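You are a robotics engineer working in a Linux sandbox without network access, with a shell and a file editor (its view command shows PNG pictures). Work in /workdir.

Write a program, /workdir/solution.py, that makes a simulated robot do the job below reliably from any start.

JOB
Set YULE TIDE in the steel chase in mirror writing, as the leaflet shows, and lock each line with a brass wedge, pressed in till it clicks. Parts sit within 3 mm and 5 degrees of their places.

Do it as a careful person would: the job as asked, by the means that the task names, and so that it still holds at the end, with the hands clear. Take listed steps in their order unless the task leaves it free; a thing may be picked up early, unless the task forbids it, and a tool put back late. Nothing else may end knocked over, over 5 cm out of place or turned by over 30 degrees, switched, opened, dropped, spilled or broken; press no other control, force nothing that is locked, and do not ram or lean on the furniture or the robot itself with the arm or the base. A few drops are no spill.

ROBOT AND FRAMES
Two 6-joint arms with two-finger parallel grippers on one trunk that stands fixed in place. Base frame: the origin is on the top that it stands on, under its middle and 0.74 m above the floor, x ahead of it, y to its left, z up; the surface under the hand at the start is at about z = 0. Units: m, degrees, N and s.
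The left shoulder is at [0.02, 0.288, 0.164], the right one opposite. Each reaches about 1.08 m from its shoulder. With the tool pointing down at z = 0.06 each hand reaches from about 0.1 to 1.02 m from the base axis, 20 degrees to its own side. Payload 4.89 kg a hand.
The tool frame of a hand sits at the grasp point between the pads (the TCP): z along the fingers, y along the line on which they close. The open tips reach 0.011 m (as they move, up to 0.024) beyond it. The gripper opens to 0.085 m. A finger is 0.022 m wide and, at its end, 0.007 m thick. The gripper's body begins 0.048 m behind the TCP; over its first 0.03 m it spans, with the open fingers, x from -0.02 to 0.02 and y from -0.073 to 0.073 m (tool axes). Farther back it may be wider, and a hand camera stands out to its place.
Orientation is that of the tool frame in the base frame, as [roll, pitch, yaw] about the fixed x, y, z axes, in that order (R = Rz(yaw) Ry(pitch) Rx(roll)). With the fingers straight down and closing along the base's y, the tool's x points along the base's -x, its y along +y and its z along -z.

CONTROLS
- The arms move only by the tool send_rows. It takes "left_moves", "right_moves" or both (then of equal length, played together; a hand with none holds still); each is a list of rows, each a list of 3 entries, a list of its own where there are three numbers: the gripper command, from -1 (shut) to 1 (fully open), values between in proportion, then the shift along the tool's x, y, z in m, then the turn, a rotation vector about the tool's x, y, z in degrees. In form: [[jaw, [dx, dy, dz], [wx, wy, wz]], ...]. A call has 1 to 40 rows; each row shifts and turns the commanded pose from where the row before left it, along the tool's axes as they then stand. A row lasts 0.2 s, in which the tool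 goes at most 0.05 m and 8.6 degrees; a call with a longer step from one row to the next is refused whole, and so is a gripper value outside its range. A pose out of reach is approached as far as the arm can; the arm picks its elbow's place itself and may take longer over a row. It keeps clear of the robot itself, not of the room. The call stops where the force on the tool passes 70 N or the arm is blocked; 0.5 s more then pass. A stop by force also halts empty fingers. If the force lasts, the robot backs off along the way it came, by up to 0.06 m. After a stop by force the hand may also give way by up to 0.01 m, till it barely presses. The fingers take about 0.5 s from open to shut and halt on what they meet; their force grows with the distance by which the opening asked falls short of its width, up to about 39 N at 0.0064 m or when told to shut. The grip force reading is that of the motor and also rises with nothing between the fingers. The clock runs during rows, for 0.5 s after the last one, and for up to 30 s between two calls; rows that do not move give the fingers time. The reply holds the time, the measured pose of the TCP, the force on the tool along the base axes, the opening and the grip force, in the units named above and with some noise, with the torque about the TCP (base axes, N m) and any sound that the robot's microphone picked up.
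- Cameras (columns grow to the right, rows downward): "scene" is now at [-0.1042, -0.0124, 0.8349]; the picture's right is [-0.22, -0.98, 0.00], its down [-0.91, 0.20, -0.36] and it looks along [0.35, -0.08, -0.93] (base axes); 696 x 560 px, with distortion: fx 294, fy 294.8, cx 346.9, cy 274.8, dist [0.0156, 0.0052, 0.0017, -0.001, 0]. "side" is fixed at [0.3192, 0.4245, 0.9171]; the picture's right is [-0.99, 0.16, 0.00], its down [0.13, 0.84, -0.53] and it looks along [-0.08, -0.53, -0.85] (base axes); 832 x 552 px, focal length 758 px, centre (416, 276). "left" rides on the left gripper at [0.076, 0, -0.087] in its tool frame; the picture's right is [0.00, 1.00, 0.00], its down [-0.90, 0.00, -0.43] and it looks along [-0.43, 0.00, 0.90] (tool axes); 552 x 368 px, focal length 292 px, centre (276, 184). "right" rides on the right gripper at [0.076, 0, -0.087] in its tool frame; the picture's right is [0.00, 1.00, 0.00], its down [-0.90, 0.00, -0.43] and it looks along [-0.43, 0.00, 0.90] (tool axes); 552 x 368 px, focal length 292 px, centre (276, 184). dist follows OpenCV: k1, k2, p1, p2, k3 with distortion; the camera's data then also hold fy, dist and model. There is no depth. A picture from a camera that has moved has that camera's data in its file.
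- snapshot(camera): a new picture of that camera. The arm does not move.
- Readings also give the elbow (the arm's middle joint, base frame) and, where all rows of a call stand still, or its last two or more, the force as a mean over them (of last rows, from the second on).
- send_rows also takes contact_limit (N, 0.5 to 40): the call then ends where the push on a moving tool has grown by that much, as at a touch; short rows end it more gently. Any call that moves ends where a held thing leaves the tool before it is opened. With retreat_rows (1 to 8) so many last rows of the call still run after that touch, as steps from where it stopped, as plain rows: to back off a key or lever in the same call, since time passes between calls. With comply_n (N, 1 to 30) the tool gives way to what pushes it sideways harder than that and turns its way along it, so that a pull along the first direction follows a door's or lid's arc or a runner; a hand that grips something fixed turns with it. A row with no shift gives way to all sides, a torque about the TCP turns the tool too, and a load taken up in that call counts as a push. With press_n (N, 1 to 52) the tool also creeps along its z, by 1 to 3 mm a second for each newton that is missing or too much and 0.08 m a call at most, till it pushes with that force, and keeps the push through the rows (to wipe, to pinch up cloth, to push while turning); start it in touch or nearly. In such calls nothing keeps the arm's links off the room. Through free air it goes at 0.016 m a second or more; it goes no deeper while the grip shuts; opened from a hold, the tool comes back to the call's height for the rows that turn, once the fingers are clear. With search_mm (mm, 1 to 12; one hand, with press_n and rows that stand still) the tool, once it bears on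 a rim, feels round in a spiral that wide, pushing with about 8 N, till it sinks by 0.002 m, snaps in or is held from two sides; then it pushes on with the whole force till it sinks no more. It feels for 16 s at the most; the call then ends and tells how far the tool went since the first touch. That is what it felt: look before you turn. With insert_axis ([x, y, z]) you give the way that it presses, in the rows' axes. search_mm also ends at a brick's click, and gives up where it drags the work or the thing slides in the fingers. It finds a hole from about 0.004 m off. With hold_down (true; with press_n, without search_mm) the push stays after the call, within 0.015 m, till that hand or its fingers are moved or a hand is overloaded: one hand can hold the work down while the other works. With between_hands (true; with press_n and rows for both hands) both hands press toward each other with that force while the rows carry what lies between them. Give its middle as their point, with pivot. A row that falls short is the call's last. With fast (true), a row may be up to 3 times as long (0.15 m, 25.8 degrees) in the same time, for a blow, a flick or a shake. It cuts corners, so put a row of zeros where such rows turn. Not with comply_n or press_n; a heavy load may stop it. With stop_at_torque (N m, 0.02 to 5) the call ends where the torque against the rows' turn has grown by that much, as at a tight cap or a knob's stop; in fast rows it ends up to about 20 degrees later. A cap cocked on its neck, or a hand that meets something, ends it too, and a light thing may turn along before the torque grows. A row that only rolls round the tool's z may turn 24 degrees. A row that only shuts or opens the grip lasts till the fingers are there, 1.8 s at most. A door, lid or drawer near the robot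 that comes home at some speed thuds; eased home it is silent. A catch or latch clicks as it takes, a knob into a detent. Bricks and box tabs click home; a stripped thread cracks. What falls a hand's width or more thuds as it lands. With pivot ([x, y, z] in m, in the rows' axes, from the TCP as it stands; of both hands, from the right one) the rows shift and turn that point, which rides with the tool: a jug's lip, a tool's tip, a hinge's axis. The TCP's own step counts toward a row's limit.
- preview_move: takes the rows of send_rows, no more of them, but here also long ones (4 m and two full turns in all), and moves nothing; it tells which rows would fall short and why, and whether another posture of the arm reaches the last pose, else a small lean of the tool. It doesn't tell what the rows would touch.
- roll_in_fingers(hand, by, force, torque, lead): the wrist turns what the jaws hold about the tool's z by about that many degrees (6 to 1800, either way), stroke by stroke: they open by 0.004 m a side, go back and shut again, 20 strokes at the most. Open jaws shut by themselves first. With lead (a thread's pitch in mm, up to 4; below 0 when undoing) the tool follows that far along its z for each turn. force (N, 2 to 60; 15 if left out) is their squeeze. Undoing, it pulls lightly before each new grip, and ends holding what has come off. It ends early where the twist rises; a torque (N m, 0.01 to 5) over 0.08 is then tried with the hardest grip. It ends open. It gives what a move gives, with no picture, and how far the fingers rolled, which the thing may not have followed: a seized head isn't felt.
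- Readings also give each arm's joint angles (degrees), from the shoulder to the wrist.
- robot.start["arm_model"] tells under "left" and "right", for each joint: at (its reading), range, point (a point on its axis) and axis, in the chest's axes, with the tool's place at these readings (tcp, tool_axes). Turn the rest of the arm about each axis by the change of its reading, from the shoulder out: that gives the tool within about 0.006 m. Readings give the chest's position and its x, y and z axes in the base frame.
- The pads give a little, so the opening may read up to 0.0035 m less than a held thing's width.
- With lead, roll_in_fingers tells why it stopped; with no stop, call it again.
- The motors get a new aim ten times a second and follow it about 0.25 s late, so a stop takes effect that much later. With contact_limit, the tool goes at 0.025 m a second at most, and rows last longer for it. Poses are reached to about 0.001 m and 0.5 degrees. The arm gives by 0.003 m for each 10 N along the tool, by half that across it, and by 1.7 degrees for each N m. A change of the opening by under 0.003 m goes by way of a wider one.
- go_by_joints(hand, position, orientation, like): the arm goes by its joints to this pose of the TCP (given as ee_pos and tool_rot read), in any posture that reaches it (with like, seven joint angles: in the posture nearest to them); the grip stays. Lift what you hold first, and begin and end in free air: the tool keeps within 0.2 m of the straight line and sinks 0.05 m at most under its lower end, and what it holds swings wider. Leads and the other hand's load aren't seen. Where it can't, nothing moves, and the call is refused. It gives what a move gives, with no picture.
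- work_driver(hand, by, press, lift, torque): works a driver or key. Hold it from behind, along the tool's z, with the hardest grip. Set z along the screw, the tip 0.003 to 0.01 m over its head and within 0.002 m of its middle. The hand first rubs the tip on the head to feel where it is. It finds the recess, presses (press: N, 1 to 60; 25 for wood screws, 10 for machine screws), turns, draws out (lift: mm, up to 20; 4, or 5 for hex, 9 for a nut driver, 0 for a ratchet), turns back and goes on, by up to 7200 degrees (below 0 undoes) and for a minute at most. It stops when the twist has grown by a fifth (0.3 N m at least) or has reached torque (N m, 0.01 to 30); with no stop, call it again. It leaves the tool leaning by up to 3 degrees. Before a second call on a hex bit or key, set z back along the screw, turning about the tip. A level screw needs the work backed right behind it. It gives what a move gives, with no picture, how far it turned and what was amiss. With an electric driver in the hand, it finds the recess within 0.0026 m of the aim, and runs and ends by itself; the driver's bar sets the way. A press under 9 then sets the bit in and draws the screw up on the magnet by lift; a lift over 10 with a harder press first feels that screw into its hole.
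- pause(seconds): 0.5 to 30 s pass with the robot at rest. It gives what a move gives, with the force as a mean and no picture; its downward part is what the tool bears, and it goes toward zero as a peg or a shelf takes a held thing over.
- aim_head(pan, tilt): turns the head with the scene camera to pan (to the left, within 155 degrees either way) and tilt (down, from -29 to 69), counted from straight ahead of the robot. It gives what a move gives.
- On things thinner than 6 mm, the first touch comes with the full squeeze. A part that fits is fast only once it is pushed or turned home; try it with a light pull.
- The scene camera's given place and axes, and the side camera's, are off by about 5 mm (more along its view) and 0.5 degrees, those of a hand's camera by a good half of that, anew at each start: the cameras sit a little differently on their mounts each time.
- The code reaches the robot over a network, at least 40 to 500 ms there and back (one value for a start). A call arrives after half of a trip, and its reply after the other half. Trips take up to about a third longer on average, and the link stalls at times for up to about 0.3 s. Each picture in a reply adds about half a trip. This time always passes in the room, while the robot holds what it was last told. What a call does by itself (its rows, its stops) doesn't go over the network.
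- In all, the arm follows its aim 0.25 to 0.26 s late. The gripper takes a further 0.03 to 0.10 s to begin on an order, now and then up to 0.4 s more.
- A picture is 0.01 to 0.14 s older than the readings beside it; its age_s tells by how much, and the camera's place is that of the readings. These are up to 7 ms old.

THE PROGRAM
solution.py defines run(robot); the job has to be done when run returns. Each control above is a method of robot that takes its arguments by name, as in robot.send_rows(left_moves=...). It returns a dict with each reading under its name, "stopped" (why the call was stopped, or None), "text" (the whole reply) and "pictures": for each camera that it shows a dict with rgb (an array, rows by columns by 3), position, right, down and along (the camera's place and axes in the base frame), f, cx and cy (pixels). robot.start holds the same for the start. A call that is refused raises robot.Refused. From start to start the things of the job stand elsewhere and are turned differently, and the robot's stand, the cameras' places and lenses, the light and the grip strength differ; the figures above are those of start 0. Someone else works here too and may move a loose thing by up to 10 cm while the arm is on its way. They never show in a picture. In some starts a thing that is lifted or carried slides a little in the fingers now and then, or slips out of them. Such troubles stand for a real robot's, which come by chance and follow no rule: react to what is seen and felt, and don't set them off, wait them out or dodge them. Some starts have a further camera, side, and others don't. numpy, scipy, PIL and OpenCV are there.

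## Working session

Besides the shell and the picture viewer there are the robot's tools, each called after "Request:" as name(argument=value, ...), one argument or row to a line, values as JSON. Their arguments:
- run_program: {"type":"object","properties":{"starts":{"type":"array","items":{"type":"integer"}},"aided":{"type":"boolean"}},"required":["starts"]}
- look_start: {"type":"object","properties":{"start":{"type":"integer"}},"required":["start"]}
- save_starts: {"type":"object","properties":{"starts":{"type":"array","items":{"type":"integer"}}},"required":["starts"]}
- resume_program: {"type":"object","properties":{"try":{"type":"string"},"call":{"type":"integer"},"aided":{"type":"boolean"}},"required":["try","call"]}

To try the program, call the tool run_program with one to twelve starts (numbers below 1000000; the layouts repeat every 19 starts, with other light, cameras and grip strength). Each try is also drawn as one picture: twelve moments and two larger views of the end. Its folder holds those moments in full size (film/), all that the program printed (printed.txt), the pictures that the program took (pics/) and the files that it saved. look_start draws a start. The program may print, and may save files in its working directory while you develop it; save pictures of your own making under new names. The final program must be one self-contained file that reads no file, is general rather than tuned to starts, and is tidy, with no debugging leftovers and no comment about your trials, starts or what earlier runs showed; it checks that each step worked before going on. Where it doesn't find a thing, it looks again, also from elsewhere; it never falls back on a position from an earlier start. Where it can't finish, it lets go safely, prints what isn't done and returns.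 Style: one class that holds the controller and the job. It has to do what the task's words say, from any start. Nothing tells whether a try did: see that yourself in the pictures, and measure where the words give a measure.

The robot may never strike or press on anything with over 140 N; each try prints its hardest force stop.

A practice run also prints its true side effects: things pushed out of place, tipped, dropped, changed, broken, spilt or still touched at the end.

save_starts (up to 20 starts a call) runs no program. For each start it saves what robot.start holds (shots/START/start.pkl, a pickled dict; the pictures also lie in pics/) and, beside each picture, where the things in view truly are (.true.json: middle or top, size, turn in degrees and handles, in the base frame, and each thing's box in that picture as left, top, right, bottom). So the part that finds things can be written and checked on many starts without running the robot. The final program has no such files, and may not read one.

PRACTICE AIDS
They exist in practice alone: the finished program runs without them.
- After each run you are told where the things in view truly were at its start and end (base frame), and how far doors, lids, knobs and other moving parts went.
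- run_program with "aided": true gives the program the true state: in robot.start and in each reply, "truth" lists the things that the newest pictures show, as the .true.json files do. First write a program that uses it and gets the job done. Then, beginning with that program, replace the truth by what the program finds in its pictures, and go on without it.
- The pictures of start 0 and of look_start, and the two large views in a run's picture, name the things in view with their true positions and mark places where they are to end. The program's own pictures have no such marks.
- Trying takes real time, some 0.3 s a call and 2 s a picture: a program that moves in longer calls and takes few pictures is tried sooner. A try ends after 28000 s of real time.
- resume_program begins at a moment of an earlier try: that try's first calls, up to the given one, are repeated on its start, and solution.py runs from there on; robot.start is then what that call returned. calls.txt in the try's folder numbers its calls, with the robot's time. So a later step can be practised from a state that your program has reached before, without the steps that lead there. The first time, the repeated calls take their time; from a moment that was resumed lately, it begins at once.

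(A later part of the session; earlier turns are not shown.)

View /workdir/runs/025_start218/film.png

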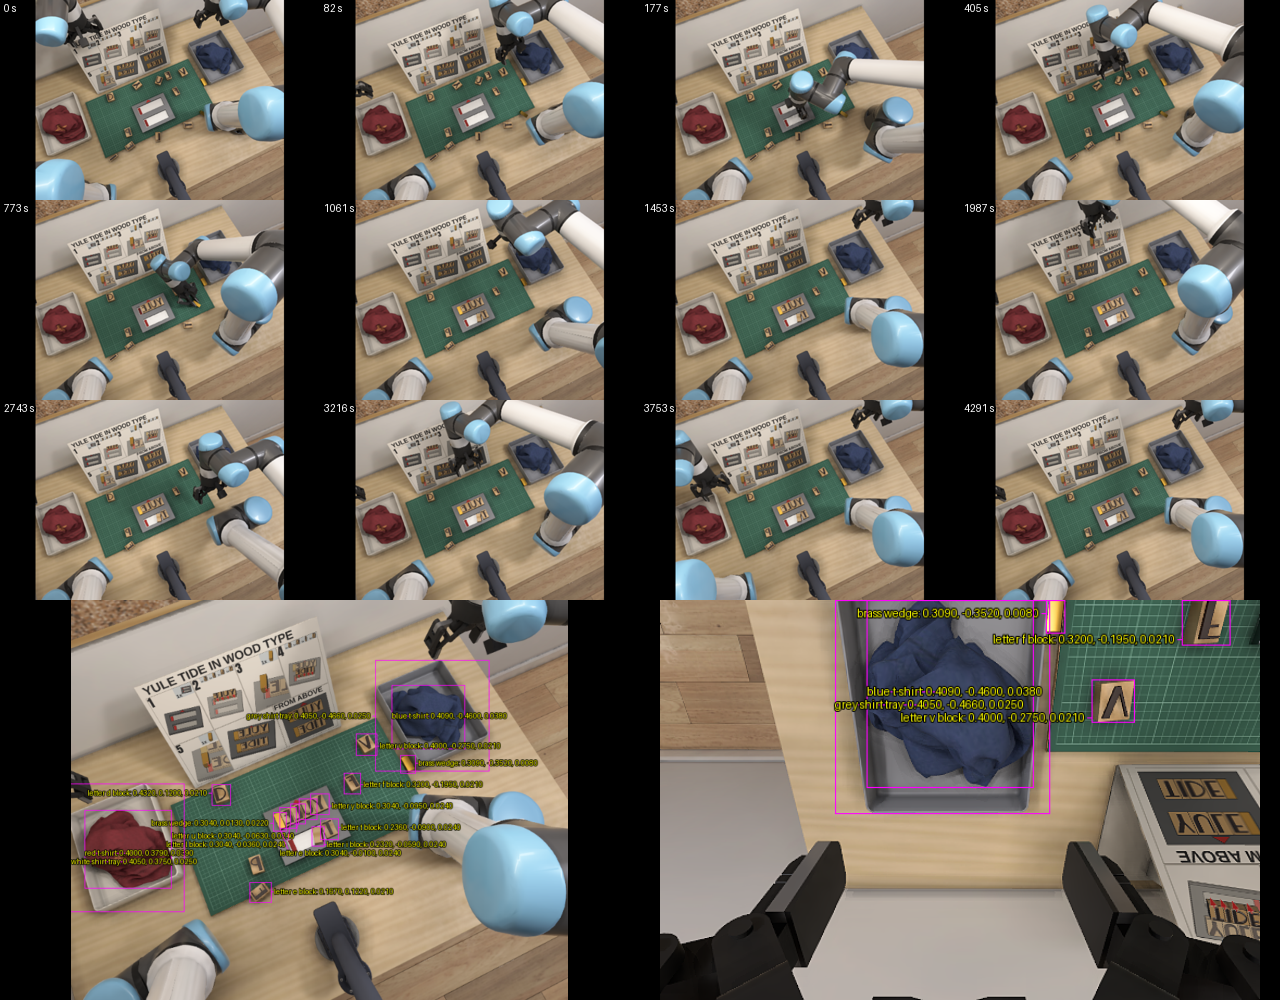

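```bash
cd /workdir; ls dev/parts; wc -l dev/parts/*; cat dev/build.sh; sed -n 1,420p solution.py
```

```text
00_head.py
10_geometry.py
20_robot.py
30_shapes.py
40_vision.py
50_room.py
55_grasps.py
60_controller.py
   11 dev/parts/00_head.py
  114 dev/parts/10_geometry.py
   80 dev/parts/20_robot.py
  127 dev/parts/30_shapes.py
  266 dev/parts/40_vision.py
  176 dev/parts/50_room.py
   62 dev/parts/55_grasps.py
  654 dev/parts/60_controller.py
 1490 total
#!/bin/bash
cd /workdir/dev; cat parts/[0-9]*.py > sol.py; python -m py_compile sol.py && wc -l sol.py
"""Sets YULE TIDE in the chase in mirror writing and locks each line with a brass wedge."""

import re
from itertools import islice, product
from types import SimpleNamespace

import cv2
import numpy as np
from numpy.linalg import inv, norm
from scipy.optimize import least_squares
from scipy.spatial.transform import Rotation


# ---------------------------------------------------------------- geometry

X, Y, Z = np.eye(3)


def unit(v):
    return v / np.maximum(norm(v, axis=-1, keepdims=True), 1e-12)


def dot(a, b):
    return (a * b).sum(-1)


def grid(*axes):
    """All combinations of the values, one a row."""
    return np.stack(np.meshgrid(*axes, indexing="ij"), -1).reshape(-1, len(axes))


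def shift(offset):
    """The 4 x 4 pose (or stack of poses) that moves by offset."""
    offset = np.asarray(offset, float)
    pose = np.tile(np.eye(4), offset.shape[:-1] + (1, 1))
    pose[..., :3, 3] = offset
    return pose


def turn(axis, degrees=1.0):
    """The pose (or stack of poses) that turns by the rotation vector axis * degrees."""
    vector = np.asarray(axis, float) * np.asarray(degrees, float)[..., None]
    pose = shift(np.zeros(vector.shape))
    matrices = Rotation.from_rotvec(vector.reshape(-1, 3), degrees=True).as_matrix()
    pose[..., :3, :3] = matrices.reshape(vector.shape + (3,))
    return pose


def frame(x, y, z, origin=(0, 0, 0)):
    pose = shift(origin)
    pose[:3, :3] = Rotation.from_matrix(np.column_stack([x, y, z])).as_matrix()
    return pose


def swing(a, b):
    """The shortest rotation vector, in degrees, that takes direction a to direction b."""
    axis = np.cross(a, b)
    return unit(axis) * np.degrees(np.arctan2(norm(axis), a @ b))


def rotation_of(pose):
    return Rotation.from_matrix(pose[..., :3, :3]).as_rotvec(degrees=True)


def tilt_of(pose):
    """The angle between the pose's z axis and straight up."""
    return np.degrees(np.arccos(np.clip(pose[..., 2, 2], -1, 1)))


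def difference(a, b):
    """How far two poses are apart, in m and in degrees."""
    return norm(a[..., :3, 3] - b[..., :3, 3], axis=-1), norm(rotation_of(inv(a) @ b), axis=-1)


def place(pose, points):
    """Points (n, 3) given in the pose or poses, in the frame that those are given in."""
    return points @ np.swapaxes(pose[..., :3, :3], -1, -2) + pose[..., None, :3, 3]


def place_balls(pose, balls):
    """Likewise for balls (x, y, z, radius)."""
    middles = place(pose, balls[:, :3])
    return np.concatenate([middles, 0 * middles[..., :1] + balls[:, 3:]], -1)


def pointing_down(yaw, pitch=0.0):
    """A tool whose camera faces along yaw; a negative pitch makes the camera look steeper."""
    return turn(Z, yaw) @ turn(Y, 180.0 - np.asarray(pitch, float))


def glide(start, goal, step=0.03, long_way=False):
    """Poses along the straight line from start to goal, no more than a row apart."""
    lean = swing(start[:3, 2], goal[:3, 2])
    roll = rotation_of(inv(turn(lean) @ start) @ goal)[2]
    if long_way:
        roll -= np.copysign(360, roll)
    line = goal[:3, 3] - start[:3, 3]
    rows = max(norm(line) / step, np.hypot(norm(lean), roll) / 7, 1)
    share = np.linspace(0, 1, int(np.ceil(rows)) + 1)[1:]
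    poses = turn(lean, share) @ start @ turn(Z, roll * share)
    poses[:, :3, 3] = start[:3, 3] + share[:, None] * line
    return poses


def box_distance(points, pose, half):
    """Signed distance of points from the box of this half size about pose."""
    out = np.abs((points - pose[:3, 3]) @ pose[:3, :3]) - half
    return norm(np.maximum(out, 0), axis=-1) + np.minimum(out.max(-1), 0)


def rod_balls(rods, count=6):
    """Balls (..., n, 4) that fill rods (a, b, radius)."""
    middles = [np.linspace(*np.broadcast_arrays(a, b), count, axis=-2) for a, b, _ in rods]
    return np.concatenate([np.concatenate([m, 0 * m[..., :1] + rod[2]], -1)
                           for m, rod in zip(middles, rods)], -2)


def rod_gap(balls, rods):
    """The least gap between balls (..., n, 4) and rods."""
    gaps = []
    for a, b, radius in rods:
        along, offset = np.subtract(b, a)[..., None, :], balls[..., :3] - np.array(a)[..., None, :]
        share = np.clip(dot(offset, along) / dot(along, along), 0, 1)
        gaps.append(norm(offset - share[..., None] * along, axis=-1) - balls[..., 3] - radius)
    return np.min(gaps, axis=(0, -1))


# ---------------------------------------------------------------- the robot's own shape

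SIDE = {"left": 1, "right": -1}
OTHER = {"left": "right", "right": "left"}
OPEN = 0.085
RIGHT_BASE = np.array([0.06, -0.42, 0.164])
CAMERA = frame((0, 1, 0), (-0.903, 0, -0.43), (-0.43, 0, 0.903), (0.076, 0, -0.087))
HEAD_POLE = [((0, 0, 0), (0, 0, 0.06), 0.05), ((-0.08, 0, 0.08), (0.045, 0, 0.08), 0.022),
             ((0, 0, 0.08), (-0.12, 0, 0.85), 0.015)]


def tip_reach(opening):
    """How far the fingertips stand out beyond the TCP."""
    return np.sqrt(0.0575 ** 2 - (0.037 - (OPEN - opening) / 2) ** 2) - 0.033


def finger_balls(opening):
    """Balls (x, y, z, radius) in the tool frame that fill the finger on the +y side."""
    pad = grid([-0.007, 0, 0.007], [0.004], -np.arange(0.004, 0.035, 0.006), [0.004])
    corners = grid([-0.011, 0, 0.011], [0, 0.0075], [0], [0])
    back = grid([-0.007, 0.007], [0.009], [-0.027, -0.037], [0.007])
    joints = np.vstack([grid([-0.012, 0, 0.012], [0.006], [-0.047], [0.008]),
                        grid([-0.005, 0.005], [0.022], [-0.05], [0.01])])
    return np.vstack([pad, corners, back, joints]) + [0, opening / 2, tip_reach(opening), 0]


def hand_balls(opening):
    """Balls in the tool frame that fill the fingers, the gripper's body and its camera."""
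    links = np.vstack([grid([-0.007, 0.007], [0.01, 0.03], [-0.06], [0.013]),
                       grid([0], [0.047 + opening / 8], [-0.055, -0.07, -0.088], [0.015]),
                       grid([-0.02, 0.02], [0.02], [-0.1], [0.02])])
    half = np.vstack([finger_balls(opening), links])
    middle = [(0, 0, -0.13, 0.042), (0, 0, -0.17, 0.042), (0, 0, -0.21, 0.045),
              (0.055, 0, -0.11, 0.02), (0.085, 0, -0.105, 0.026)]
    return np.vstack([half, half * [1, -1, 1, 1], middle])


def arm_shape(hand, tools):
    """The arm's links as rods (a, b, radius) at these tool poses, the last joint's angle,
    and how well the arm's usual posture reaches them (below 0: it doesn't)."""
    mirror = np.array([1, -SIDE[hand], 1])
    x, z, tcp = (tools[..., :3, column] * mirror for column in (0, 2, 3))
    base = RIGHT_BASE + 0 * tcp
    wrist = tcp - 0.242 * z
    to_wrist = wrist - base
    radius = np.hypot(to_wrist[..., 0], to_wrist[..., 1])
    pan = np.arctan2(to_wrist[..., 1], to_wrist[..., 0]) - np.arcsin(np.minimum(0.134 / radius, 1))
    ahead = np.stack([np.cos(pan), np.sin(pan), 0 * pan], -1)
    across = np.cross(Z, ahead)
    neck = unit(np.cross(z, across))
    end = to_wrist - 0.1 * neck - 0.134 * across
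    bend = (dot(end, end) - 0.425 ** 2 - 0.392 ** 2) / (2 * 0.425 * 0.392)
    angle = np.arccos(np.clip(bend, -1, 1))
    lift = (np.arctan2(dot(end, ahead), end[..., 2])
            - np.arctan2(0.392 * np.sin(angle), 0.425 + 0.392 * np.cos(angle)))[..., None]
    elbow = base + 0.425 * (np.sin(lift) * ahead + np.cos(lift) * Z)
    roll = np.degrees(np.arctan2(dot(np.cross(neck, -x), z), -dot(x, neck)))
    rods = {"base": (base * [1, 1, 0], base, 0.065),
            "shoulder": (base, base + 0.158 * across, 0.06),
            "upper arm": (base + 0.138 * across, elbow + 0.138 * across, 0.05),
            "elbow": (elbow + 0.138 * across, elbow, 0.058),
            "forearm": (elbow, base + end, 0.04),
            "wrist": (base + end - 0.015 * across, wrist - 0.1 * neck, 0.042),
            "neck": (wrist - 0.1 * neck, wrist, 0.042),
            "hand": (wrist - 0.02 * z, tcp, 0.045)}
    slack = np.min([radius - 0.16, bend + 0.925, (0.93 - bend) / 5, (168 - np.abs(roll)) / 500,
                    (0.9 - np.abs(dot(z, across))) / 5], axis=0)
    return {name: (a * mirror, b * mirror, r) for name, (a, b, r) in rods.items()}, roll, slack


def robot_balls(tools, openings, eye):
    """Balls that fill all of the robot that the camera of one hand may see."""
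    balls = [rod_balls(HEAD_POLE, 30)]
    for hand, tool in tools.items():
        *rods, _ = arm_shape(hand, tool)[0].values()
        balls += [rod_balls(rods, 12),
                  place_balls(tool, hand_balls(openings[hand])[:-5 if hand == eye else None])]
    return np.vstack(balls)


# ---------------------------------------------------------------- the shapes of the things

MAT_TOP, CHASE_FLOOR, CHASE_TOP, TYPE_TOP = 0.009, 0.012, 0.022, 0.035
WEDGE = "wedge"
# Each line as it is set, from the chase's right end to its left: the middle of its pocket
# (toward the red triangle), half the pocket's length and the parts.
LINES = [(0.034, 0.0657, ("Y", "U", "L", "E", WEDGE)),
         (-0.034, 0.0607, ("T", "I", "D", "E", WEDGE))]
# Each block's width, then the outline of its mirrored letter and of any hole in it, in mm.
LETTERS = {
    "Y": (32, "12.6 17 5 17 -2.2 3 -9.8 17 -12.6 17 -3.6 -2 -3.6 -17 3.6 -17 3.6 -2"),
    "U": (31, "12.5 17 5 17 5 -6.5 2.4 -10.8 -1.6 -12.8 -5.6 -12 -9.6 -7.5 -9.8 17 -12.5 17 "
              "-12.5 -6.5 -8.5 -14 -2.5 -17 3 -17 8.5 -14 12.5 -6.5"),
    "L": (24, "8.7 17 1.3 17 1.3 -14.2 -8.7 -14.2 -8.7 -17 8.7 -17"),
    "E": (27, "10.2 17 -10.2 17 -10.2 14.2 2.8 14.2 2.8 6.9 -6.2 6.9 -6.2 4.1 2.8 4.1 "
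              "2.8 -14.2 -10.2 -14.2 -10.2 -17 10.2 -17"),
    "T": (30, "11.7 17 -11.7 17 -11.7 14.2 -3.7 14.2 -3.7 -17 3.7 -17 3.7 14.2 11.7 14.2"),
    "I": (14, "3.7 17 -3.7 17 -3.7 -17 3.7 -17"),
    "D": (34, "14 17 3.5 17 -6.5 13.5 -11.5 9 -14 3.3 -14 -3.3 -11.5 -9 -6.5 -13.5 3.5 -17 14 -17",
          "6.5 14.2 6.5 -14.2 0 -13.3 -7 -9.5 -11.2 -2.5 -11.2 2.5 -7 9.5 0 13.3"),
    "V": (35, "14.2 17 6.8 17 -2.2 -7 -11.6 17 -14.2 17 -2 -17 3.9 -17"),
    "F": (26, "9.5 17 -9.5 17 -9.5 14.2 2.1 14.2 2.1 6.9 -6.2 6.9 -6.2 4.1 2.1 4.1 2.1 -17 9.5 -17"),
    "P": (28, "11 17 -0.2 17 -5.2 15.3 -9.2 12.4 -11.2 7.7 -9.2 1.7 3.6 -4.9 3.6 -17 11 -17",
          "3.6 14.2 3.6 -0.5 0 0.3 -6.4 3.4 -8.4 7.6 -6.8 10.7 -2.4 13.5"),
}


def rectangle(left, right, low, high):
    return np.array([(left, low), (right, low), (right, high), (left, high)], float)


def prism(outline, bottom, top, weights, spacing=3.5, pose=np.eye(4)):
    """Samples along the edges of an upright prism (mm, its outline running anticlockwise).
    Each row holds a point, the stretch of edge that it stands for, the normals of the faces to
    the left and right of that, and the weights of the evidence that counts there."""
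    corners = np.column_stack([outline, 0 * outline[:, 0]])
    sides = np.roll(corners, -1, 0) - corners
    walls = unit(np.cross(sides, Z))
    edges = []
    for corner, side, wall, before in zip(corners, sides, walls, np.roll(walls, 1, 0)):
        edges += [(corner + top * Z, side, Z, wall), (corner + bottom * Z, side, wall, -Z)]
        if top - bottom > 5:
            edges.append((corner + bottom * Z, (top - bottom) * Z, before, wall))
    rows = []
    for start, side, left, right in edges:
        count = int(np.ceil(norm(side) / spacing))
        for share in (np.arange(count) + 0.5) / count:
            vectors = np.array([(start + share * side) / 1000, side / count / 1000, left, right])
            rows.append(np.r_[(vectors @ pose[:3, :3].T).ravel(), weights])
    return np.array(rows, np.float32)


def make_shapes():
    """Each thing's half size, its body's top, the colour that marks it and its edges, about its
    middle (the chase: about the table under it). x runs along a line of type, y up the letters."""
    plain, marked, both = (1, 0.5, 0), (0, 0, 1), (0.6, 0.5, 0.6)   # outline, crease, colour
    shapes = {}
    for letter, (width, *outlines) in LETTERS.items():
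        edges = [prism(rectangle(-width / 2, width / 2, -21, 21), -11.5, 8.5, plain, 6)]
        edges += [prism(np.array(outline.split(), float).reshape(-1, 2), 8.5, 11.5, marked, 6)
                  for outline in outlines]
        shapes[letter] = SimpleNamespace(half=np.array([width / 2000, 0.021, 0.0115]), top=0.0085,
                                         colour="ink", edges=np.vstack(edges))
    profile = np.array([(5, -9.5), (8, -2.5), (8, 9.3), (-8, 9.3), (-8, -2.5), (-5, -9.5)])
    shapes[WEDGE] = SimpleNamespace(half=np.array([0.008, 0.0208, 0.0095]), top=0.0095, colour="brass",
                                    edges=prism(profile, -20.65, 20.65, both, 5, turn(X, 90)))
    top, floor = CHASE_TOP * 1000, CHASE_FLOOR * 1000
    edges = [prism(rectangle(-88, 88, -72, 72), MAT_TOP * 1000, top, plain, 12),
             prism(np.array([(-14, 58), (14, 58), (0, 70)]), top, top, marked, 6)]
    bars = [(-88, 88, -12.7, 12.7), (-88, 88, 55.3, 72), (-88, 88, -72, -55.3)]
    for middle, half, _ in LINES:
        end, near, far = 1000 * np.array([half, middle - 0.0213, middle + 0.0213])
        edges.append(prism(rectangle(-end, end, near, far)[::-1], floor, top, plain, 8))
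        bars += [(-88, -end, near, far), (end, 88, near, far)]
    for shape in shapes.values():
        shape.boxes = [(np.eye(4), shape.half)]
    boxes = [(shift([a + b, c + d, 0]), np.array([b - a, d - c, CHASE_TOP])) for a, b, c, d in np.divide(bars, 2000)]
    shapes["chase"] = SimpleNamespace(half=np.array([0.088, 0.072, CHASE_TOP]), colour="red", edges=np.vstack(edges),
                                      boxes=boxes + [(np.eye(4), np.array([0.088, 0.072, CHASE_FLOOR]))])
    return shapes


def make_slots(middle, half, names):
    """Where the parts of a line belong in the chase."""
    slots, right = [], half
    for name in names:
        width, _, height = SHAPES[name].half
        x = width - half if name == WEDGE else right - width
        slots.append(SimpleNamespace(name=name, pose=shift([x, middle, CHASE_FLOOR + height]), filled=False))
        right -= 2 * width
    return slots


def make_part(name, pose):
    """A part that is known to be what its name says."""
    return SimpleNamespace(name=name, pose=pose, quality=1, odds={name: 1})


def boxes_of(things):
    """The boxes (pose, half size) that fill these things."""
    return [(thing.pose @ pose, half) for thing in things for pose, half in SHAPES[thing.name].boxes]


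def distance_from(things, points):
    return np.min([box_distance(points, *box) for box in boxes_of(things)] + [1 + 0 * points[..., 0]], axis=0)


def likenesses(name):
    """The turns that leave the thing looking the same."""
    return turn(Z, [0, 180] if name in ("I", WEDGE) else [0])


def corners_of(name):
    """The corners of the box about a thing, and the middles of its edges and faces."""
    return grid(*[[-1, 0, 1]] * 3) * SHAPES[name].half


def depth_below(name, pose):
    """How far the thing reaches below its middle."""
    return np.abs(pose[..., 2, :3]) @ SHAPES[name].half


SHAPES = make_shapes()
UPRIGHT = [np.eye(4)]
FALLEN = [turn(Y, 90), turn(Y, -90), turn(Y, 180), turn(X, 90), turn(X, -90)]


# ---------------------------------------------------------------- pictures

MAT_COLOUR = np.array([65, 100, 83], np.float32)
LYING_FLAT = (0.004, 0.004, 0, 0, 0, 8)
LYING_ANYHOW = (0.004, 0.004, 0.003, 8, 8, 8)
WIDE_SEARCH = (6, 5, 4, 3, 2, 2, 1.5, 1.5, 1.5)
FIRM = 0.62   # the quality from which a fit is trusted


def blur(image, sigma):
    return cv2.GaussianBlur(image, (0, 0), sigma)


def ramp(values, low, high):
    return np.clip((values - low) / (high - low), 0, 1)


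def white_balance(rgb):
    """Gains that give the green mat its usual colour, or None if too little of it shows."""
    pixels, gains = blur(rgb, 2)[::3, ::3].reshape(-1, 3), np.ones(3, np.float32)
    for _ in range(3):
        red, green, blue = (pixels * gains).T
        mat = pixels[(green > 1.15 * red) & (green > 1.03 * blue) & (green > 40)]
        if len(mat) < 1500:
            return None
        gains = MAT_COLOUR / np.median(mat, 0).astype(np.float32)
    return gains


def project(view, points):
    """Pixels and depths of points."""
    local = place(inv(view.camera), points) @ view.lens.T
    return local[:, :2] / np.maximum(local[:, 2:], 1e-3), local[:, 2]


def make_view(picture, hand, mount, gains, balls):
    """A picture with its camera, and with what the balls hide marked as blind."""
    view = SimpleNamespace(
        rgb=picture["rgb"], hand=hand, gains=gains, clear=np.ones(picture["rgb"].shape[:2], np.uint8),
        camera=frame(picture["right"], picture["down"], picture["along"], picture["position"]) @ mount,
        lens=np.array([[picture["f"], 0, picture["cx"] - 0.5],
                       [0, picture["f"], picture["cy"] - 0.5], [0, 0, 1]]))
    pixels, depths = project(view, balls[:, :3])
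    for pixel, depth, ball in zip(pixels, depths, balls):
        if depth > 1.2 * ball[3] + 0.01 and np.abs(pixel).max() < 2000:
            slant = norm(ball[:3] - view.camera[:3, 3]) / depth
            size = picture["f"] * ball[3] / depth * min(slant, 1.3)
            cv2.circle(view.clear, tuple(int(p) for p in pixel), int(size) + 5, 0, -1)
    return view


def colours(rgb, gains):
    """How much each pixel looks like the things that are looked for, and the picture with the
    mat's ruling taken out."""
    rgb = rgb.astype(np.float32)
    glare = ramp(np.minimum(rgb[..., 0], rgb[..., 1]), 244, 252)
    rgb = rgb * gains
    unruled = cv2.morphologyEx(rgb, cv2.MORPH_OPEN, np.ones((7, 7)))
    on_mat = (ramp(unruled[..., 1] / (unruled[..., 0] + 1), 1.06, 1.2)
              * ramp(unruled[..., 1] / (unruled[..., 2] + 1), 0.98, 1.05)
              * ramp(rgb[..., 1] / (rgb[..., 0] + 1), 0.98, 1.08))
    rgb = rgb + on_mat[..., None] * (0.8 * MAT_COLOUR - rgb)
    red, green, blue = np.moveaxis(rgb + 8, -1, 0)
    pink, yellow = np.log(red / green), np.log(green / blue)
    return SimpleNamespace(
        picture=np.dstack([np.log(green + 15), 1.5 * pink, 1.5 * yellow]), vivid=np.hypot(pink, yellow),
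        ink=(blue - red) / 80, red=ramp(red / green, 1.2, 1.8),
        brass=np.maximum(np.clip(yellow, 0.25, 0.9), 0.9 * glare), mat=on_mat,
        ground=(on_mat > 0.3) | ((blur(yellow, 1) > 0.17) & (red < 1.5 * green)))


def slopes(image):
    return cv2.Scharr(image, -1, 1, 0) / 32, cv2.Scharr(image, -1, 0, 1) / 32


def depths_of(things, patch):
    """How far ahead the nearest of these things is at each pixel of the patch (1 m: none is)."""
    size = len(patch.clear)
    rays = np.float32((grid(range(size), range(size), [0])[:, [1, 0, 2]] - size / 2 + 0.01) / patch.focal)
    rays[:, 2] = 1
    depths = np.ones(size * size, np.float32)
    for pose, half in boxes_of(things):
        eye = np.float32(inv(pose) @ patch.camera)
        near_and_far = np.float32([-half - 0.001, half + 0.001] - eye[:3, 3])[..., None] / (eye[:3, :3] @ rays.T + 1e-9)
        enter, leave = near_and_far.min(0).max(0), near_and_far.max(0).min(0)
        depths = np.where((0 < enter) & (enter < leave), np.minimum(depths, enter), depths)
```

```bash
cd /workdir; cat dev/parts/50_room.py dev/parts/55_grasps.py
```

```text
# ---------------------------------------------------------------- the room

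CELL = 0.003
MAP_X, MAP_Y = np.arange(-0.09, 0.87, CELL), np.arange(-0.78, 0.78, CELL)
MAP_POINTS = grid(MAP_X, MAP_Y, [0]).reshape(len(MAP_X), len(MAP_Y), 3)
LEVELS = np.arange(0.045, 0.275, 0.015, dtype=np.float32)
# Before the room is mapped, the arms stay over the highest level and close to the robot.
UNKNOWN_ROOM = SimpleNamespace(spans=np.zeros(MAP_POINTS.shape[:2] + LEVELS.shape, np.float32),
                               low=np.array([-1, -0.52]), high=np.array([0.62, 0.52]))


def disc(radius):
    return cv2.getStructuringElement(cv2.MORPH_ELLIPSE, (2 * radius + 1,) * 2)


def closed(mask, radius):
    return cv2.morphologyEx(mask.astype(np.uint8), cv2.MORPH_CLOSE, disc(radius))


def without_specks(mask, least):
    _, labels, boxes, _ = cv2.connectedComponentsWithStats(mask.astype(np.uint8))
    return mask & (boxes[:, 4] > least)[labels]


def on_map(view, image, height):
    """An image of the view as it falls on the map at this height."""
    plane = np.array([[0, CELL, MAP_X[0]], [CELL, 0, MAP_Y[0]], [0, 0, height], [0, 0, 1]])
    warp = view.lens @ inv(view.camera)[:3] @ plane
    ahead = np.add.outer(np.arange(len(MAP_X)) * warp[2, 1], np.arange(len(MAP_Y)) * warp[2, 0])
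    return (ahead > 0.03 - warp[2, 2]) * cv2.warpPerspective(
        image.astype(np.float32), warp, ahead.shape[::-1], flags=cv2.INTER_LINEAR | cv2.WARP_INVERSE_MAP)


def slant(view):
    """How far from straight down the view sees each spot of the map, as a tangent."""
    return norm(MAP_POINTS[..., :2] - view.camera[:2, 3], axis=-1) / view.camera[2, 3]


def expanse(mask, view):
    """The large, unbroken stretches of a mask."""
    return without_specks(cv2.morphologyEx(closed(mask, 1), cv2.MORPH_OPEN, disc(2)) * view.clear > 0, 5000)


def map_room(views, chase):
    """The mat, how far the ground was seen to go before any wall, and how far each spot is from
    what may reach each level. Space is empty if the ground shows through it, or else something
    vivid in one view and something dull in another."""
    no_dull, no_vivid = np.zeros((2,) + LEVELS.shape + MAP_POINTS.shape[:2], bool)
    bare, green = np.zeros((2,) + MAP_POINTS.shape[:2])
    for view in views:
        seen = colours(view.rgb, view.gains)
        ground = expanse(seen.ground, view)
        vivid, dull = (expanse(mask & ~seen.ground, view) for mask in (seen.vivid > 0.26, seen.vivid < 0.18))
        for level, height in enumerate(LEVELS):
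            no_dull[level] |= on_map(view, ground | vivid, height) > 0.9
            no_vivid[level] |= on_map(view, ground | dull, height) > 0.9
        bare += (on_map(view, ground, 0) > 0.9) & (slant(view) < 0.7)
        green += on_map(view, (seen.mat - 0.3) * view.clear, MAT_TOP)
    free = no_dull & no_vivid
    free[-1] = True
    taken = ((bare == 0) | ~free[0]) & (box_distance(MAP_POINTS, chase, SHAPES["chase"].half) > 0.015)
    taken = without_specks(cv2.morphologyEx(taken.astype(np.uint8), cv2.MORPH_OPEN, disc(1)) > 0, 300)
    taken = cv2.morphologyEx(taken.astype(np.uint8), cv2.MORPH_CLOSE, np.ones((15, 15)))
    x, y = MAP_POINTS[..., 0], np.abs(MAP_POINTS[..., 1])
    robot = (np.hypot(x - RIGHT_BASE[0], y + RIGHT_BASE[1]) < 0.16) | (np.hypot(x, y) < 0.1) | (x < 0.07)
    heights = taken * ~robot * LEVELS[1:][free[1:].argmax(0)]
    ground = MAP_POINTS[without_specks(bare > 0, 2000), :2]
    (x, y), size, angle = cv2.minAreaRect(MAP_POINTS[without_specks(green > 0, 2000), :2].astype(np.float32))
    return SimpleNamespace(
        spans=CELL * np.dstack([cv2.distanceTransform(np.uint8(heights < level), cv2.DIST_L2, 5)
                                for level in LEVELS]),
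        low=np.minimum(UNKNOWN_ROOM.low, ground.min(0) + 0.04),
        high=np.maximum(UNKNOWN_ROOM.high, ground.max(0) - 0.04),
        mat=SimpleNamespace(pose=shift([x, y, 0]) @ turn(Z, angle), half=np.r_[np.add(size, CELL) / 2, MAT_TOP]))


def room_distance(room, points):
    """Distance of points from the large things on the table."""
    cells = np.rint((points[..., :2] - MAP_POINTS[0, 0, :2]) / CELL).astype(int)
    cells = np.clip(cells, 0, np.subtract(MAP_POINTS.shape[:2], 1))
    over = np.maximum(points[..., 2:3].astype(np.float32) - LEVELS, 0)
    return np.sqrt((room.spans[cells[..., 0], cells[..., 1]] ** 2 + over ** 2).min(-1))


def wall_distance(room, points):
    return np.minimum(points[..., :2] - room.low, room.high - points[..., :2]).min(-1)


def likely_spots(views, room, chase, type_set):
    """How much each spot of the map looks like a loose part: by corners that stand out from the
    ground, or in the chase by the colour of wood and brass."""
    corners, weight, warm = np.zeros((3,) + MAP_POINTS.shape[:2])
    for view in views:
        seen, height, steep = colours(view.rgb, view.gains), view.camera[2, 3], slant(view) < 1
        near_ground = closed(expanse(seen.ground, view), 9) * view.clear
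        gx, gy = slopes(blur(seen.picture, 0.7))
        scale = cv2.erode(near_ground, disc(2)) / ((gx ** 2 + gy ** 2).sum(-1) + 0.03 ** 2)
        width = 0.007 * view.lens[0, 0] / height
        xx, xy, yy = (blur(g.sum(-1) * scale, width) for g in (gx * gx, gx * gy, gy * gy))
        trust = cv2.erode(near_ground, disc(3), borderValue=0) / height ** 2
        corners += on_map(view, (xx + yy - np.hypot(xx - yy, 2 * xy)) * width * trust, 0.022) * steep
        weight += on_map(view, trust, 0.022) * steep
        warm += on_map(view, (closed(seen.ground & (seen.mat < 0.3), 4) - 0.5) * view.clear, 0.033) * steep
    on_ground = (room.spans[..., 0] > 0) & (box_distance(MAP_POINTS, room.mat.pose, room.mat.half) < 0.22)
    return np.where(box_distance(MAP_POINTS, chase, SHAPES["chase"].half) > 0.002, corners / (weight + 2) * on_ground,
                    3.0 * (warm > 0) * (distance_from(type_set, MAP_POINTS + 0.025 * Z) > 0.004))


def supports(spot, mat, chase, type_set):
    """How a thing may lie at a spot, as (slope, level, doubt): flat on the table, the mat, the
    chase or the type, askew across the edge of any of them, or half in a pocket."""
    found, edges = [], []
    for pose, half, level in ((mat.pose, mat.half, 0.007), (chase, SHAPES["chase"].half, 0.017)):
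        edge, *beside = box_distance(spot + 1e-4 * np.array([0 * X, X, Y]), pose, half + Z)
        edges.append(edge)
        if -0.015 < edge < 0.038:
            found.append((turn(unit(np.cross(Z, [*(beside - edge), 0])), 20), level, LYING_ANYHOW))
    from_type = distance_from(type_set, spot * [1, 1, 0] + CHASE_TOP * Z)
    levels = {0: edges[0] > -0.003, MAT_TOP: edges[0] < 0.012 and edges[1] > -0.003,
              CHASE_TOP: edges[1] < 0.012, CHASE_FLOOR: edges[1] < -0.015, TYPE_TOP: from_type < 0.012}
    found += [(np.eye(4), level, LYING_FLAT) for level, possible in levels.items() if possible]
    for lean, level, possible in ((18, 0.018, edges[1] < -0.005), (30, 0.03, from_type < 0.03)):
        found += [(turn(chase[:3, :3] @ axis, lean), level, LYING_ANYHOW) for axis in (X, -X, Y, -Y) if possible]
    return found


def recognise(spot, seen, supports, names, attitudes):
    """Fits of these things, lying in these attitudes near a spot."""
    trials, fits = [], []
    for name, attitude, (slope, level, doubt) in product(names, attitudes, supports):
        middle = shift([*spot[:2], level + depth_below(name, attitude)])
        poses = middle @ slope @ turn(Z, np.arange(0, 360, 12)) @ attitude
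        starts, merits = scan(name, poses, square(0.018, 0.0036), seen[:2], 4)
        if tilt_of(attitude) > 45:
            starts = np.concatenate([starts, nudge(starts[:2], np.r_[0 * Z, 180 * Z])])
        trials.append((merits[0], name, starts, doubt))
    for _, name, starts, doubt in sorted(trials, key=lambda trial: -trial[0])[:10]:
        fits.append(refine(name, starts, seen, doubt))
        fits[-1].merit *= (1 if doubt is LYING_FLAT else 0.9) * (1 if tilt_of(starts[0]) < 135 else 0.85)
    return fits


def best_of(fits):
    """The best fit, with the odds of each name against its own."""
    fits = sorted(fits, key=lambda fit: fit.merit)
    fits[-1].odds = {fit.name: fit.merit / max(fits[-1].merit, 1e-6) for fit in fits}
    return fits[-1]


def find_parts(views, room, chase, type_set, wanted):
    """The loose blocks and wedges that show in the views; wanted ones may have fallen over."""
    likely, sites, missing = likely_spots(views, room, chase, type_set), [], list(wanted)
    known = type_set + [make_part("chase", chase)]
    while (smooth := blur(likely, 3.5)).max() > 0.7 and len(sites) < 45:
        spot = MAP_POINTS[np.unravel_index(smooth.argmax(), smooth.shape)] + 0.02 * Z
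        site = spot, patches(views, spot, 0.055, known, most=4), supports(spot, room.mat, chase, type_set)
        fits = recognise(*site, [*LETTERS, WEDGE], UPRIGHT)
        fit = best_of(fits)
        firm = fit.quality > FIRM and fit.name != WEDGE
        sites.append((None if firm else site, fits))
        likely[norm(MAP_POINTS[..., :2] - spot[:2], axis=-1) < 0.015] = 0
        if fit.quality > 0.45:
            likely[distance_from([fit], MAP_POINTS + fit.pose[2, 3] * Z) < 0.012] = 0
        if firm:
            known.append(fit)
            if fit.name in missing:
                missing.remove(fit.name)
    found = [best_of(fits + (recognise(*site, sorted(set(missing)), FALLEN) if site else []))
             for site, fits in sites]
    parts = []
    for fit in sorted(found, key=lambda fit: -fit.merit):
        if fit.quality > 0.45 and distance_from(parts + type_set, fit.pose[:3, 3]) > 0.005:
            parts.append(fit)
    return parts


# ---------------------------------------------------------------- grasps

HOVER = 0.07
MOST_LEAN = 62
# How a part may be laid down, each with the number of grasps that it then takes to set it.
RESTS = list(zip((1, 2, 2, 3, 3, 3), UPRIGHT + FALLEN))


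def lean_of(tools):
    return 180 - tilt_of(tools)


def gripping_balls(width, opening):
    """Balls that fill the hand as it shuts from opening to width, with room to spare at the back."""
    balls = np.vstack([hand_balls(opening), finger_balls(width), finger_balls(width) * [1, -1, 1, 1]])
    balls[:, 3] += 0.05 * np.maximum(-balls[:, 2], 0)
    return balls


def backed_off(tools):
    """Poses from which the fingers come down on a part without brushing it."""
    across = tools[..., :3, 1]
    return shift(HOVER * unit(Z - across * across[..., 2:])) @ tools


def setting_grasps(name):
    """The tool poses, in the part's frame, with which it can be set: across its length, clear of
    the chase's rim and of the block to its right."""
    shape = SHAPES[name]
    tcp = [min(0, shape.half[0] - 0.013), 0, shape.top - 0.0075 + tip_reach(2 * shape.half[1])]
    return shift(tcp) @ pointing_down([0, 180])


def shifting_grasps(name, axis):
    """Tool poses, in the part's frame, that shut along this axis of it, and the share of a full
    hold that the pads get there."""
    shape, closing, other = SHAPES[name], np.eye(3)[axis], np.eye(3)[axis - 1]
    pitch, roll, aside, deep = grid(np.arange(0, 360, 10), [0, 180], np.arange(-4, 5) * 0.003,
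                                    np.arange(-6, 5) * 0.0015).T
    tips = (frame(np.cross(closing, other), closing, other) @ turn(Y, pitch) @ turn(Z, roll)
            @ shift(np.column_stack([aside, 0 * aside, deep])))
    pad = place(tips, grid(np.arange(-4, 5) * 0.0022, [0], -np.arange(0.0005, 0.024, 0.001)))
    touching = (np.abs(pad) < shape.half).all(-1) & (pad[..., 2] < shape.top)
    return tips @ shift(-tip_reach(2 * shape.half[axis]) * Z), np.minimum(touching.sum(1) / 100, 1)


def resting_costs(name, grasps, balls):
    """What it costs to lay the part down from each grasp, in the best attitude that this allows."""
    costs = []
    for steps, attitude in RESTS:
        tools = shift(depth_below(name, attitude) * Z) @ attitude @ grasps
        gaps = (tools[:, 2, :3] @ balls[:, :3].T + tools[:, 2, 3:] - balls[:, 3]).min(1)
        possible = (gaps > 0.001) & (lean_of(tools) < MOST_LEAN)
        costs.append(np.where(possible, 10 * steps + (lean_of(tools) / 60) ** 2, np.inf))
    return np.min(costs, 0)


def tightness(gaps, ample):
    """A cost that grows as a gap gets narrower than ample."""
    return np.where(gaps > 0, 2 * np.maximum(1 - gaps / ample, 0), np.inf)
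```

```bash
cd /workdir; sed -n 1,340p dev/parts/60_controller.py
```

```text
# ---------------------------------------------------------------- the controller and the job

PARK_HEIGHT = 0.31
# With a hand raised like this, the other arm can pass under it and close by its shoulder.
RAISED = {hand: shift([0.48, -0.02 * side, 0.58]) @ pointing_down(-20 * side, 70) for hand, side in SIDE.items()}
WAY_SPOTS = [(0.36, 0.08), (0.36, -0.05), (0.42, 0.18), (0.27, 0)]   # y toward the hand's own side
ARM_GIVE = np.array([0.00015, 0.00015, 0.0003])   # m for each N, with the tool pointing down
MOST_STEPS, MOST_SETBACKS, MOST_SURVEYS = 70, 16, 20
# Places for the hand cameras, from the chase; y counts toward each hand's own side.
# Each row: where it is, the spot that it looks at, and the way that the hand faces.
HIGH_LOOKS = [((0.24, 0.14, 0.41), (0.24, 0.14, 0), 0), ((0.2, 0.42, 0.41), (0.2, 0.42, 0), 0)]
SLANT_LOOKS = [((0.33, 0.1, 0.39), (0.12, 0.1, 0), 180), ((0.33, 0.47, 0.37), (0.03, 0.38, 0), 195),
               ((0.13, 0.54, 0.37), (0.13, 0.24, 0), -90), ((-0.02, 0.36, 0.37), (0.28, 0.42, 0), 10),
               ((0.13, 0.12, 0.33), (0.13, 0.42, 0), 90)]
LOW_LOOKS = [((x, y, 0.29), (x, y, 0), 0) for x, y in ((0.1, 0.26), (-0.11, 0.28), (-0.15, 0.09), (0.12, 0.09))]
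CHASE_EYES = {-90: (0, 0, 0.21), 0: (-0.11, 0, 0.19), 90: (0, -0.1, 0.19)}


class Typesetter:
    """Drives the arms through the job, one at a time. A step that fails raises RuntimeError."""

    def __init__(self, robot):
        self.robot, self.reply = robot, robot.start
        self.hand, self.raised = "left", False
        self.aims = {hand: self.tool(hand) for hand in SIDE}
        self.parks = {}
        self.openings = dict.fromkeys(SIDE, OPEN)
        self.mounts = dict.fromkeys(SIDE, np.eye(4))
        self.gains = {hand: np.ones(3, np.float32) for hand in SIDE}
        self.room, self.chase, self.surveys = UNKNOWN_ROOM, None, 0
        self.slots = [slot for line in LINES for slot in make_slots(*line)]
        self.loose, self.shunned = [], []
        self.held, self.clicked = None, False

    # ------------------------------------------------------------ what is where

    def wanted(self):
        return [slot.name for slot in self.slots if not slot.filled]

    def next_slot(self):
        return next(slot for slot in self.slots if not slot.filled)

    def type_set(self):
        return [make_part(slot.name, self.chase @ slot.pose) for slot in self.slots if slot.filled]

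    def things(self, but=None):
        return [part for part in self.loose if part is not but] + self.type_set() + [make_part("chase", self.chase)]

    def forget(self, part):
        self.loose = [other for other in self.loose if other is not part]

    # ------------------------------------------------------------ moving

    def tool(self, hand=None):
        hand = hand or self.hand
        pose = shift(self.reply[f"{hand}_ee_pos"])
        pose[:3, :3] = Rotation.from_euler("xyz", self.reply[f"{hand}_tool_rot"], degrees=True).as_matrix()
        return pose

    def width(self, hand=None):
        return float(np.clip(self.reply[f"{hand or self.hand}_gripper_width"], 0, OPEN))

    def note(self, reply):
        """Takes in new readings, and notices a wedge's click and the loss of a held part."""
        self.reply = reply
        for sound in re.findall(r"\b(?:snap|click|pop)\b", " ".join(re.findall("heard:.*", reply["text"]))):
            self.clicked = sound != "pop"
        if self.held and self.width() < self.held.width - 0.005:
            name, self.held, self.loose = self.held.name, None, []
            raise RuntimeError(f"the {name} slipped out of the fingers")

    def rows(self, poses):
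        steps = inv(np.concatenate([[self.aims[self.hand]], poses[:-1]])) @ poses
        jaw = 2 * self.openings[self.hand] / OPEN - 1
        return {f"{self.hand}_moves": [[jaw, step[:3, 3].tolist(), rotation_of(step).tolist()] for step in steps]}

    def send(self, poses, **options):
        """Moves the tool through the poses; False if the call was stopped."""
        for first in range(0, len(poses), 40):
            batch = poses[first:first + 40]
            self.reply = self.robot.send_rows(**self.rows(batch), **options)
            miss = rotation_of(inv(batch[-1]) @ self.tool())
            self.aims[self.hand] = batch[-1] @ turn(miss, 0.25 if norm(miss) < 1.5 else 1)
            self.aims[self.hand][:3, 3] = self.tool()[:3, 3]
            self.note(self.reply)
            if self.reply["stopped"]:
                return False
        return True

    def stay(self, rows, **options):
        return self.send(np.array([self.aims[self.hand]] * rows), **options)

    def grip(self, opening):
        if opening != self.openings[self.hand]:
            self.openings[self.hand] = opening
            self.stay(1)

    def move(self, goal):
        return self.send(glide(self.aims[self.hand], goal))

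    def feel(self, goal, step=0.002, limit=4):
        """Moves straight and slowly; False if the tool touched something on the way."""
        return self.send(glide(self.aims[self.hand], goal, step), contact_limit=limit)

    def creep(self, goal):
        """Feels its way to goal and takes out what error remains."""
        free = self.feel(goal, 0.005)
        for _ in range(3):
            if free and difference(self.tool(), goal)[0] > 0.0004:
                free = self.send(np.array([goal] * 3), contact_limit=4)
        return free

    def rise(self, height):
        aim = self.aims[self.hand]
        if aim[2, 3] < height - 0.005:
            self.move(shift((height - aim[2, 3]) * Z) @ aim)

    # ------------------------------------------------------------ keeping clear

    def arm_margin(self, hand, tools, other):
        """By how much the arm is within its reach and off the robot, the walls and tall things,
        with the other hand at the pose other."""
        rods, _, slack = arm_shape(hand, tools)
        base, shoulder, upper_arm, elbow, forearm, wrist, neck, _ = rods.values()
        gripper = hand_balls(OPEN)
        gripper = place_balls(tools, np.vstack([gripper[:-5:3], gripper[-5:]]))
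        joints, links = rod_balls([wrist, neck], 3), rod_balls([upper_arm, elbow, forearm], 6)
        whole = np.concatenate([gripper, joints, links], -2)
        knuckle = forearm[1]
        return np.min([slack, rod_gap(gripper, [base, shoulder, forearm]) - 0.025,
                       rod_gap(gripper, [upper_arm]) - 0.038, rod_gap(joints, [upper_arm]) - 0.052,
                       rod_gap(whole, HEAD_POLE) - 0.005,
                       rod_gap(whole, arm_shape(OTHER[hand], other)[0].values()) - 0.03,
                       (wall_distance(self.room, whole) - whole[..., 3]).min(-1),
                       (room_distance(self.room, joints) - joints[..., 3]).min(-1) - 0.015,
                       np.minimum(room_distance(self.room, knuckle), knuckle[..., 2] - 0.04) - 0.085], axis=0)

    def reaching_cost(self, hand, tools, raised=False):
        margins = self.arm_margin(hand, tools, (RAISED if raised else self.parks)[OTHER[hand]])
        return (tightness(margins, 0.03) + 0.7 * (hand != self.hand) + 3 * raised
                + 5 * np.maximum(-SIDE[hand] * tools[..., 1, 3], 0))

    def headroom(self, tools):
        """How far the hand and its load are from large things and above all small ones."""
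        balls = hand_balls(self.width())
        if self.held:
            load = place(self.held.pose, corners_of(self.held.name))
            balls = np.vstack([balls, np.column_stack([load, np.zeros(len(load))])])
        balls = place_balls(tools, balls)
        return (np.minimum(room_distance(self.room, balls), balls[..., 2] - 0.045) - balls[..., 3]).min(-1)

    def space_at(self, points, but=None):
        """Distance of points from everything that stands on the table and the mat."""
        return np.minimum(distance_from(self.things(but), points), room_distance(self.room, points))

    def hand_gap(self, tools, balls, but=None):
        """The least gap between the hand and anything at all."""
        points, mat = place(tools, balls[:, :3]), self.room.mat
        ground = np.minimum(points[..., 2], box_distance(points, mat.pose, mat.half))
        return (np.minimum(ground, self.space_at(points, but)) - balls[:, 3]).min(-1)

    def routes(self, goal):
        """Ways to goal, each as straight legs: direct, over the top, and by a spot near the middle."""
        start = self.aims[self.hand]
        bottom, top = sorted((start[2, 3], goal[2, 3]))
        heights = sorted({bottom, top, 0.16, 0.22, PARK_HEIGHT, 0.35}, key=lambda z: (z < top, abs(z - top)))
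        for long_way in (False, True):
            yield [glide(start, goal, long_way=long_way)]
        for spot, height, long_way in product([None, *WAY_SPOTS], heights, (False, True)):
            up, over = (shift(max(height - pose[2, 3], 0) * Z) @ pose for pose in (start, goal))
            across = [glide(up, over, long_way=long_way)]
            if spot:
                middle = across[0][len(across[0]) // 2]
                middle = turn(swing(middle[:3, 2], -Z)) @ middle
                middle[:3, 3] = spot[0], spot[1] * SIDE[self.hand], height
                across = [glide(up, middle), glide(middle, over)]
            yield [glide(start, up), *across, glide(over, goal)]

    def is_clear(self, poses):
        """Whether a way is safe; it may be as tight as its ends are while it is close to them."""
        margins, gaps = self.arm_margin(self.hand, poses, self.aims[OTHER[self.hand]]), self.headroom(poses)
        least = np.full(len(poses), 0.015)
        for end in (0, -1):
            close = norm(poses[:, :2, 3] - poses[end, :2, 3], axis=1) < 0.02
            least[close] = np.minimum(least[close], gaps[end] - 0.003)
        return (margins.min() > min(0, margins[0]) - 0.002 and (gaps >= least).all()
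                and np.abs(np.diff(arm_shape(self.hand, poses)[1])).max() < 60)

    def travel(self, goal, *beyond):
        """Takes the hand to goal through free air; False if there is no way, or if the arm could
        not go on from there to the poses beyond."""
        clear = (legs for legs in self.routes(goal) if self.is_clear(np.concatenate([[self.aims[self.hand]], *legs])))
        for legs in islice(clear, 4):
            stride = 1 + sum(map(len, legs)) // 25
            outline = np.array([pose for leg in legs for pose in leg[::-stride][::-1]] + list(beyond))
            if "every row is in reach" not in self.robot.preview_move(**self.rows(outline))["text"]:
                continue
            for leg in legs:
                metres, degrees = difference(leg[-1], self.aims[self.hand])
                if metres > 0.002 or degrees > 1:
                    if not self.send(leg) or difference(self.tool(), leg[-1])[0] > 0.015:
                        raise RuntimeError("the arm was stopped on its way")
            return True
        return False

    def park(self):
        """Takes the hand high up and as far to its own side as there is room."""
        self.grip(OPEN)
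        for y in np.arange(0.45, 0.2, -0.03):
            pose = shift([0.42, SIDE[self.hand] * y, PARK_HEIGHT]) @ pointing_down(0)
            if self.arm_margin(self.hand, pose, self.aims[OTHER[self.hand]]) > 0.005 and self.travel(pose):
                break
        self.parks[self.hand] = self.aims[self.hand]

    def park_both(self):
        for _ in SIDE:
            self.park()
            self.hand = OTHER[self.hand]
        self.raised = False

    def use(self, hand, raised=False):
        """Makes this the working hand, with the other one parked or raised out of its way."""
        if (hand, raised) != (self.hand, self.raised):
            if raised or self.raised:
                self.park_both()
            self.hand = OTHER[hand]
            self.park()
            self.raised = raised and self.travel(RAISED[self.hand])
            self.hand = hand

    # ------------------------------------------------------------ looking

    def picture(self):
        self.note(self.robot.pause(seconds=0.5))
        hand, gains = self.hand, self.gains[self.hand]
        picture = self.robot.snapshot(camera=hand)["pictures"][hand]
        if (gains == 1).all() and (balanced := white_balance(picture["rgb"])) is not None:
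            gains[:] = balanced
        balls = robot_balls({h: self.tool(h) for h in SIDE}, {h: self.width(h) for h in SIDE}, hand)
        return make_view(picture, hand, self.mounts[hand], gains, balls)

    def look(self, target, eye, hands=SIDE, yaw=None):
        """A view of target from about eye, or None if no hand gets there."""
        options = grid(np.arange(-180, 180, 15), (-25, -10, 5, 20),
                       (-0.04, 0, 0.04, 0.08), (-0.04, 0, 0.04), (0, 0.04))
        cameras = pointing_down(options[:, 0], options[:, 1]) @ CAMERA
        cameras[:, :3, 3] = eye + options[:, 2:]
        right, down, ahead = place(inv(cameras), target[None])[:, 0].T
        off_centre = np.hypot(right / ahead / 2, down / ahead + 0.15)
        tools = cameras[off_centre < 0.22] @ inv(CAMERA)
        costs = (norm(options[:, 2:], axis=1) / 0.03 + 3 * off_centre)[off_centre < 0.22]
        costs += tightness(self.headroom(tools) - 0.012, 0.004)
        ways = []
        for hand in hands:
            wanted, leeway = (self.aims[hand], 90) if yaw is None else (pointing_down(yaw, -25), 45)
            totals = costs + self.reaching_cost(hand, tools) + difference(wanted, tools)[1] / leeway
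            ways += [(totals[i], hand, tools[i]) for i in np.argsort(totals)[:4] if totals[i] < np.inf]
        for _, hand, tool in sorted(ways, key=lambda way: way[0]):
            self.use(hand)
            self.grip(OPEN)
            if self.travel(tool):
                return self.picture()
        return None

    def sweep(self, middle, looks):
        """Views from these places about middle or, failing that, farther in; each hand keeps to
        its own side."""
        views = []
        for hand, (eye, target, yaw) in product((self.hand, OTHER[self.hand]), looks):
            side = np.array([1, SIDE[hand], 1])
            for inward in (0 * Y, 0.1 * Y):
                if view := self.look(middle + side * target, middle + side * (eye - inward), [hand], SIDE[hand] * yaw):
                    views.append(view)
                    break
        return views

    def calibrate(self, views):
        """Finds how the cameras sit on their mounts, and corrects the views by that."""
        middle = self.chase[:3, 3]
        more = [self.look(middle, middle + eye, [hand], yaw)
                for hand, (yaw, eye) in product((self.hand, OTHER[self.hand]), CHASE_EYES.items())]
        views += [view for view in more if view]
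        self.chase, self.mounts = calibrate(views, self.chase)
        for view in views:
            view.camera = view.camera @ self.mounts[view.hand]

    def survey(self):
        """Looks over the whole table, from other places each time."""
        aside = turn(Z, 140 * self.surveys)[:3, 0] * (0.04 if self.surveys else 0)
        for x, y in product((0.28, 0.48), (0.12, 0.35)):
            views = self.sweep(aside, [((x, y, 0.41), (x, y, 0), 0)])
            if found := find_chase(views, self.chase):
                break
        else:
            raise RuntimeError("the chase is not to be seen")
        if not self.surveys or difference(found.pose, self.chase)[0] > 0.004:
            self.chase = found.pose
        views += self.sweep(self.chase[:3, 3] + aside, HIGH_LOOKS)
        if not self.surveys:
            self.room = map_room(views, self.chase)
        views += self.sweep(self.chase[:3, 3] + aside, SLANT_LOOKS + LOW_LOOKS)
        if not self.surveys:
            self.calibrate(views)
        self.surveys += 1
        self.room = map_room(views, self.chase)
        self.loose = find_parts(views, self.room, self.chase, self.type_set(), self.wanted())

    def identify(self, guess, spot, views):
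        """The best fit at a spot, and whether it is beyond doubt."""
        site = (spot, patches(views, spot, 0.05, self.things(but=guess)),
                supports(spot, self.room.mat, self.chase, self.type_set()))
        fits = recognise(*site, [*LETTERS, WEDGE], UPRIGHT)
        if best_of(fits).quality < 0.72 or best_of(fits).name == WEDGE:
            fits += recognise(*site, sorted(set(self.wanted())), FALLEN)
        best = best_of(fits)
        rivals = [fit for fit in fits if fit.name != best.name or fit.pose[:3, 2] @ best.pose[:3, 2] < 0.7]
        return best, best.quality > FIRM and all(fit.merit < 0.94 * best.merit for fit in rivals)

    def inspect(self, guess):
        """What lies where a part was last seen, by views from close by; None if nothing does."""
        spot, length = guess.pose[:3, 3], unit(guess.pose[:3, 1] * [1, 1, 0] + 1e-6 * X)
        eyes = [spot + 0.17 * Z]
        for side in (length, np.cross(Z, length)):
            eyes += sorted((spot + 0.11 * way + 0.135 * Z for way in (side, -side)),
                           key=lambda eye: norm(eye - 0.3 * X))
        views, part = [], None
        for eye in eyes:
            hidden = room_distance(self.room, np.linspace(spot, eye, 12)[3:]).min() == 0
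            if (not hidden or len(views) < 2) and (view := self.look(spot, eye)):
                views.append(view)
                if len(views) > 1:
                    part, sure = self.identify(guess, spot, views)
                    needed = 2 + (tilt_of(part.pose) > 5) + 2 * (tilt_of(part.pose) > 45)
                    if part.quality < 0.35 or (sure and len(views) >= needed):
                        break
                    spot = part.pose[:3, 3]
        self.forget(guess)
        if not part or part.quality < 0.5:
```

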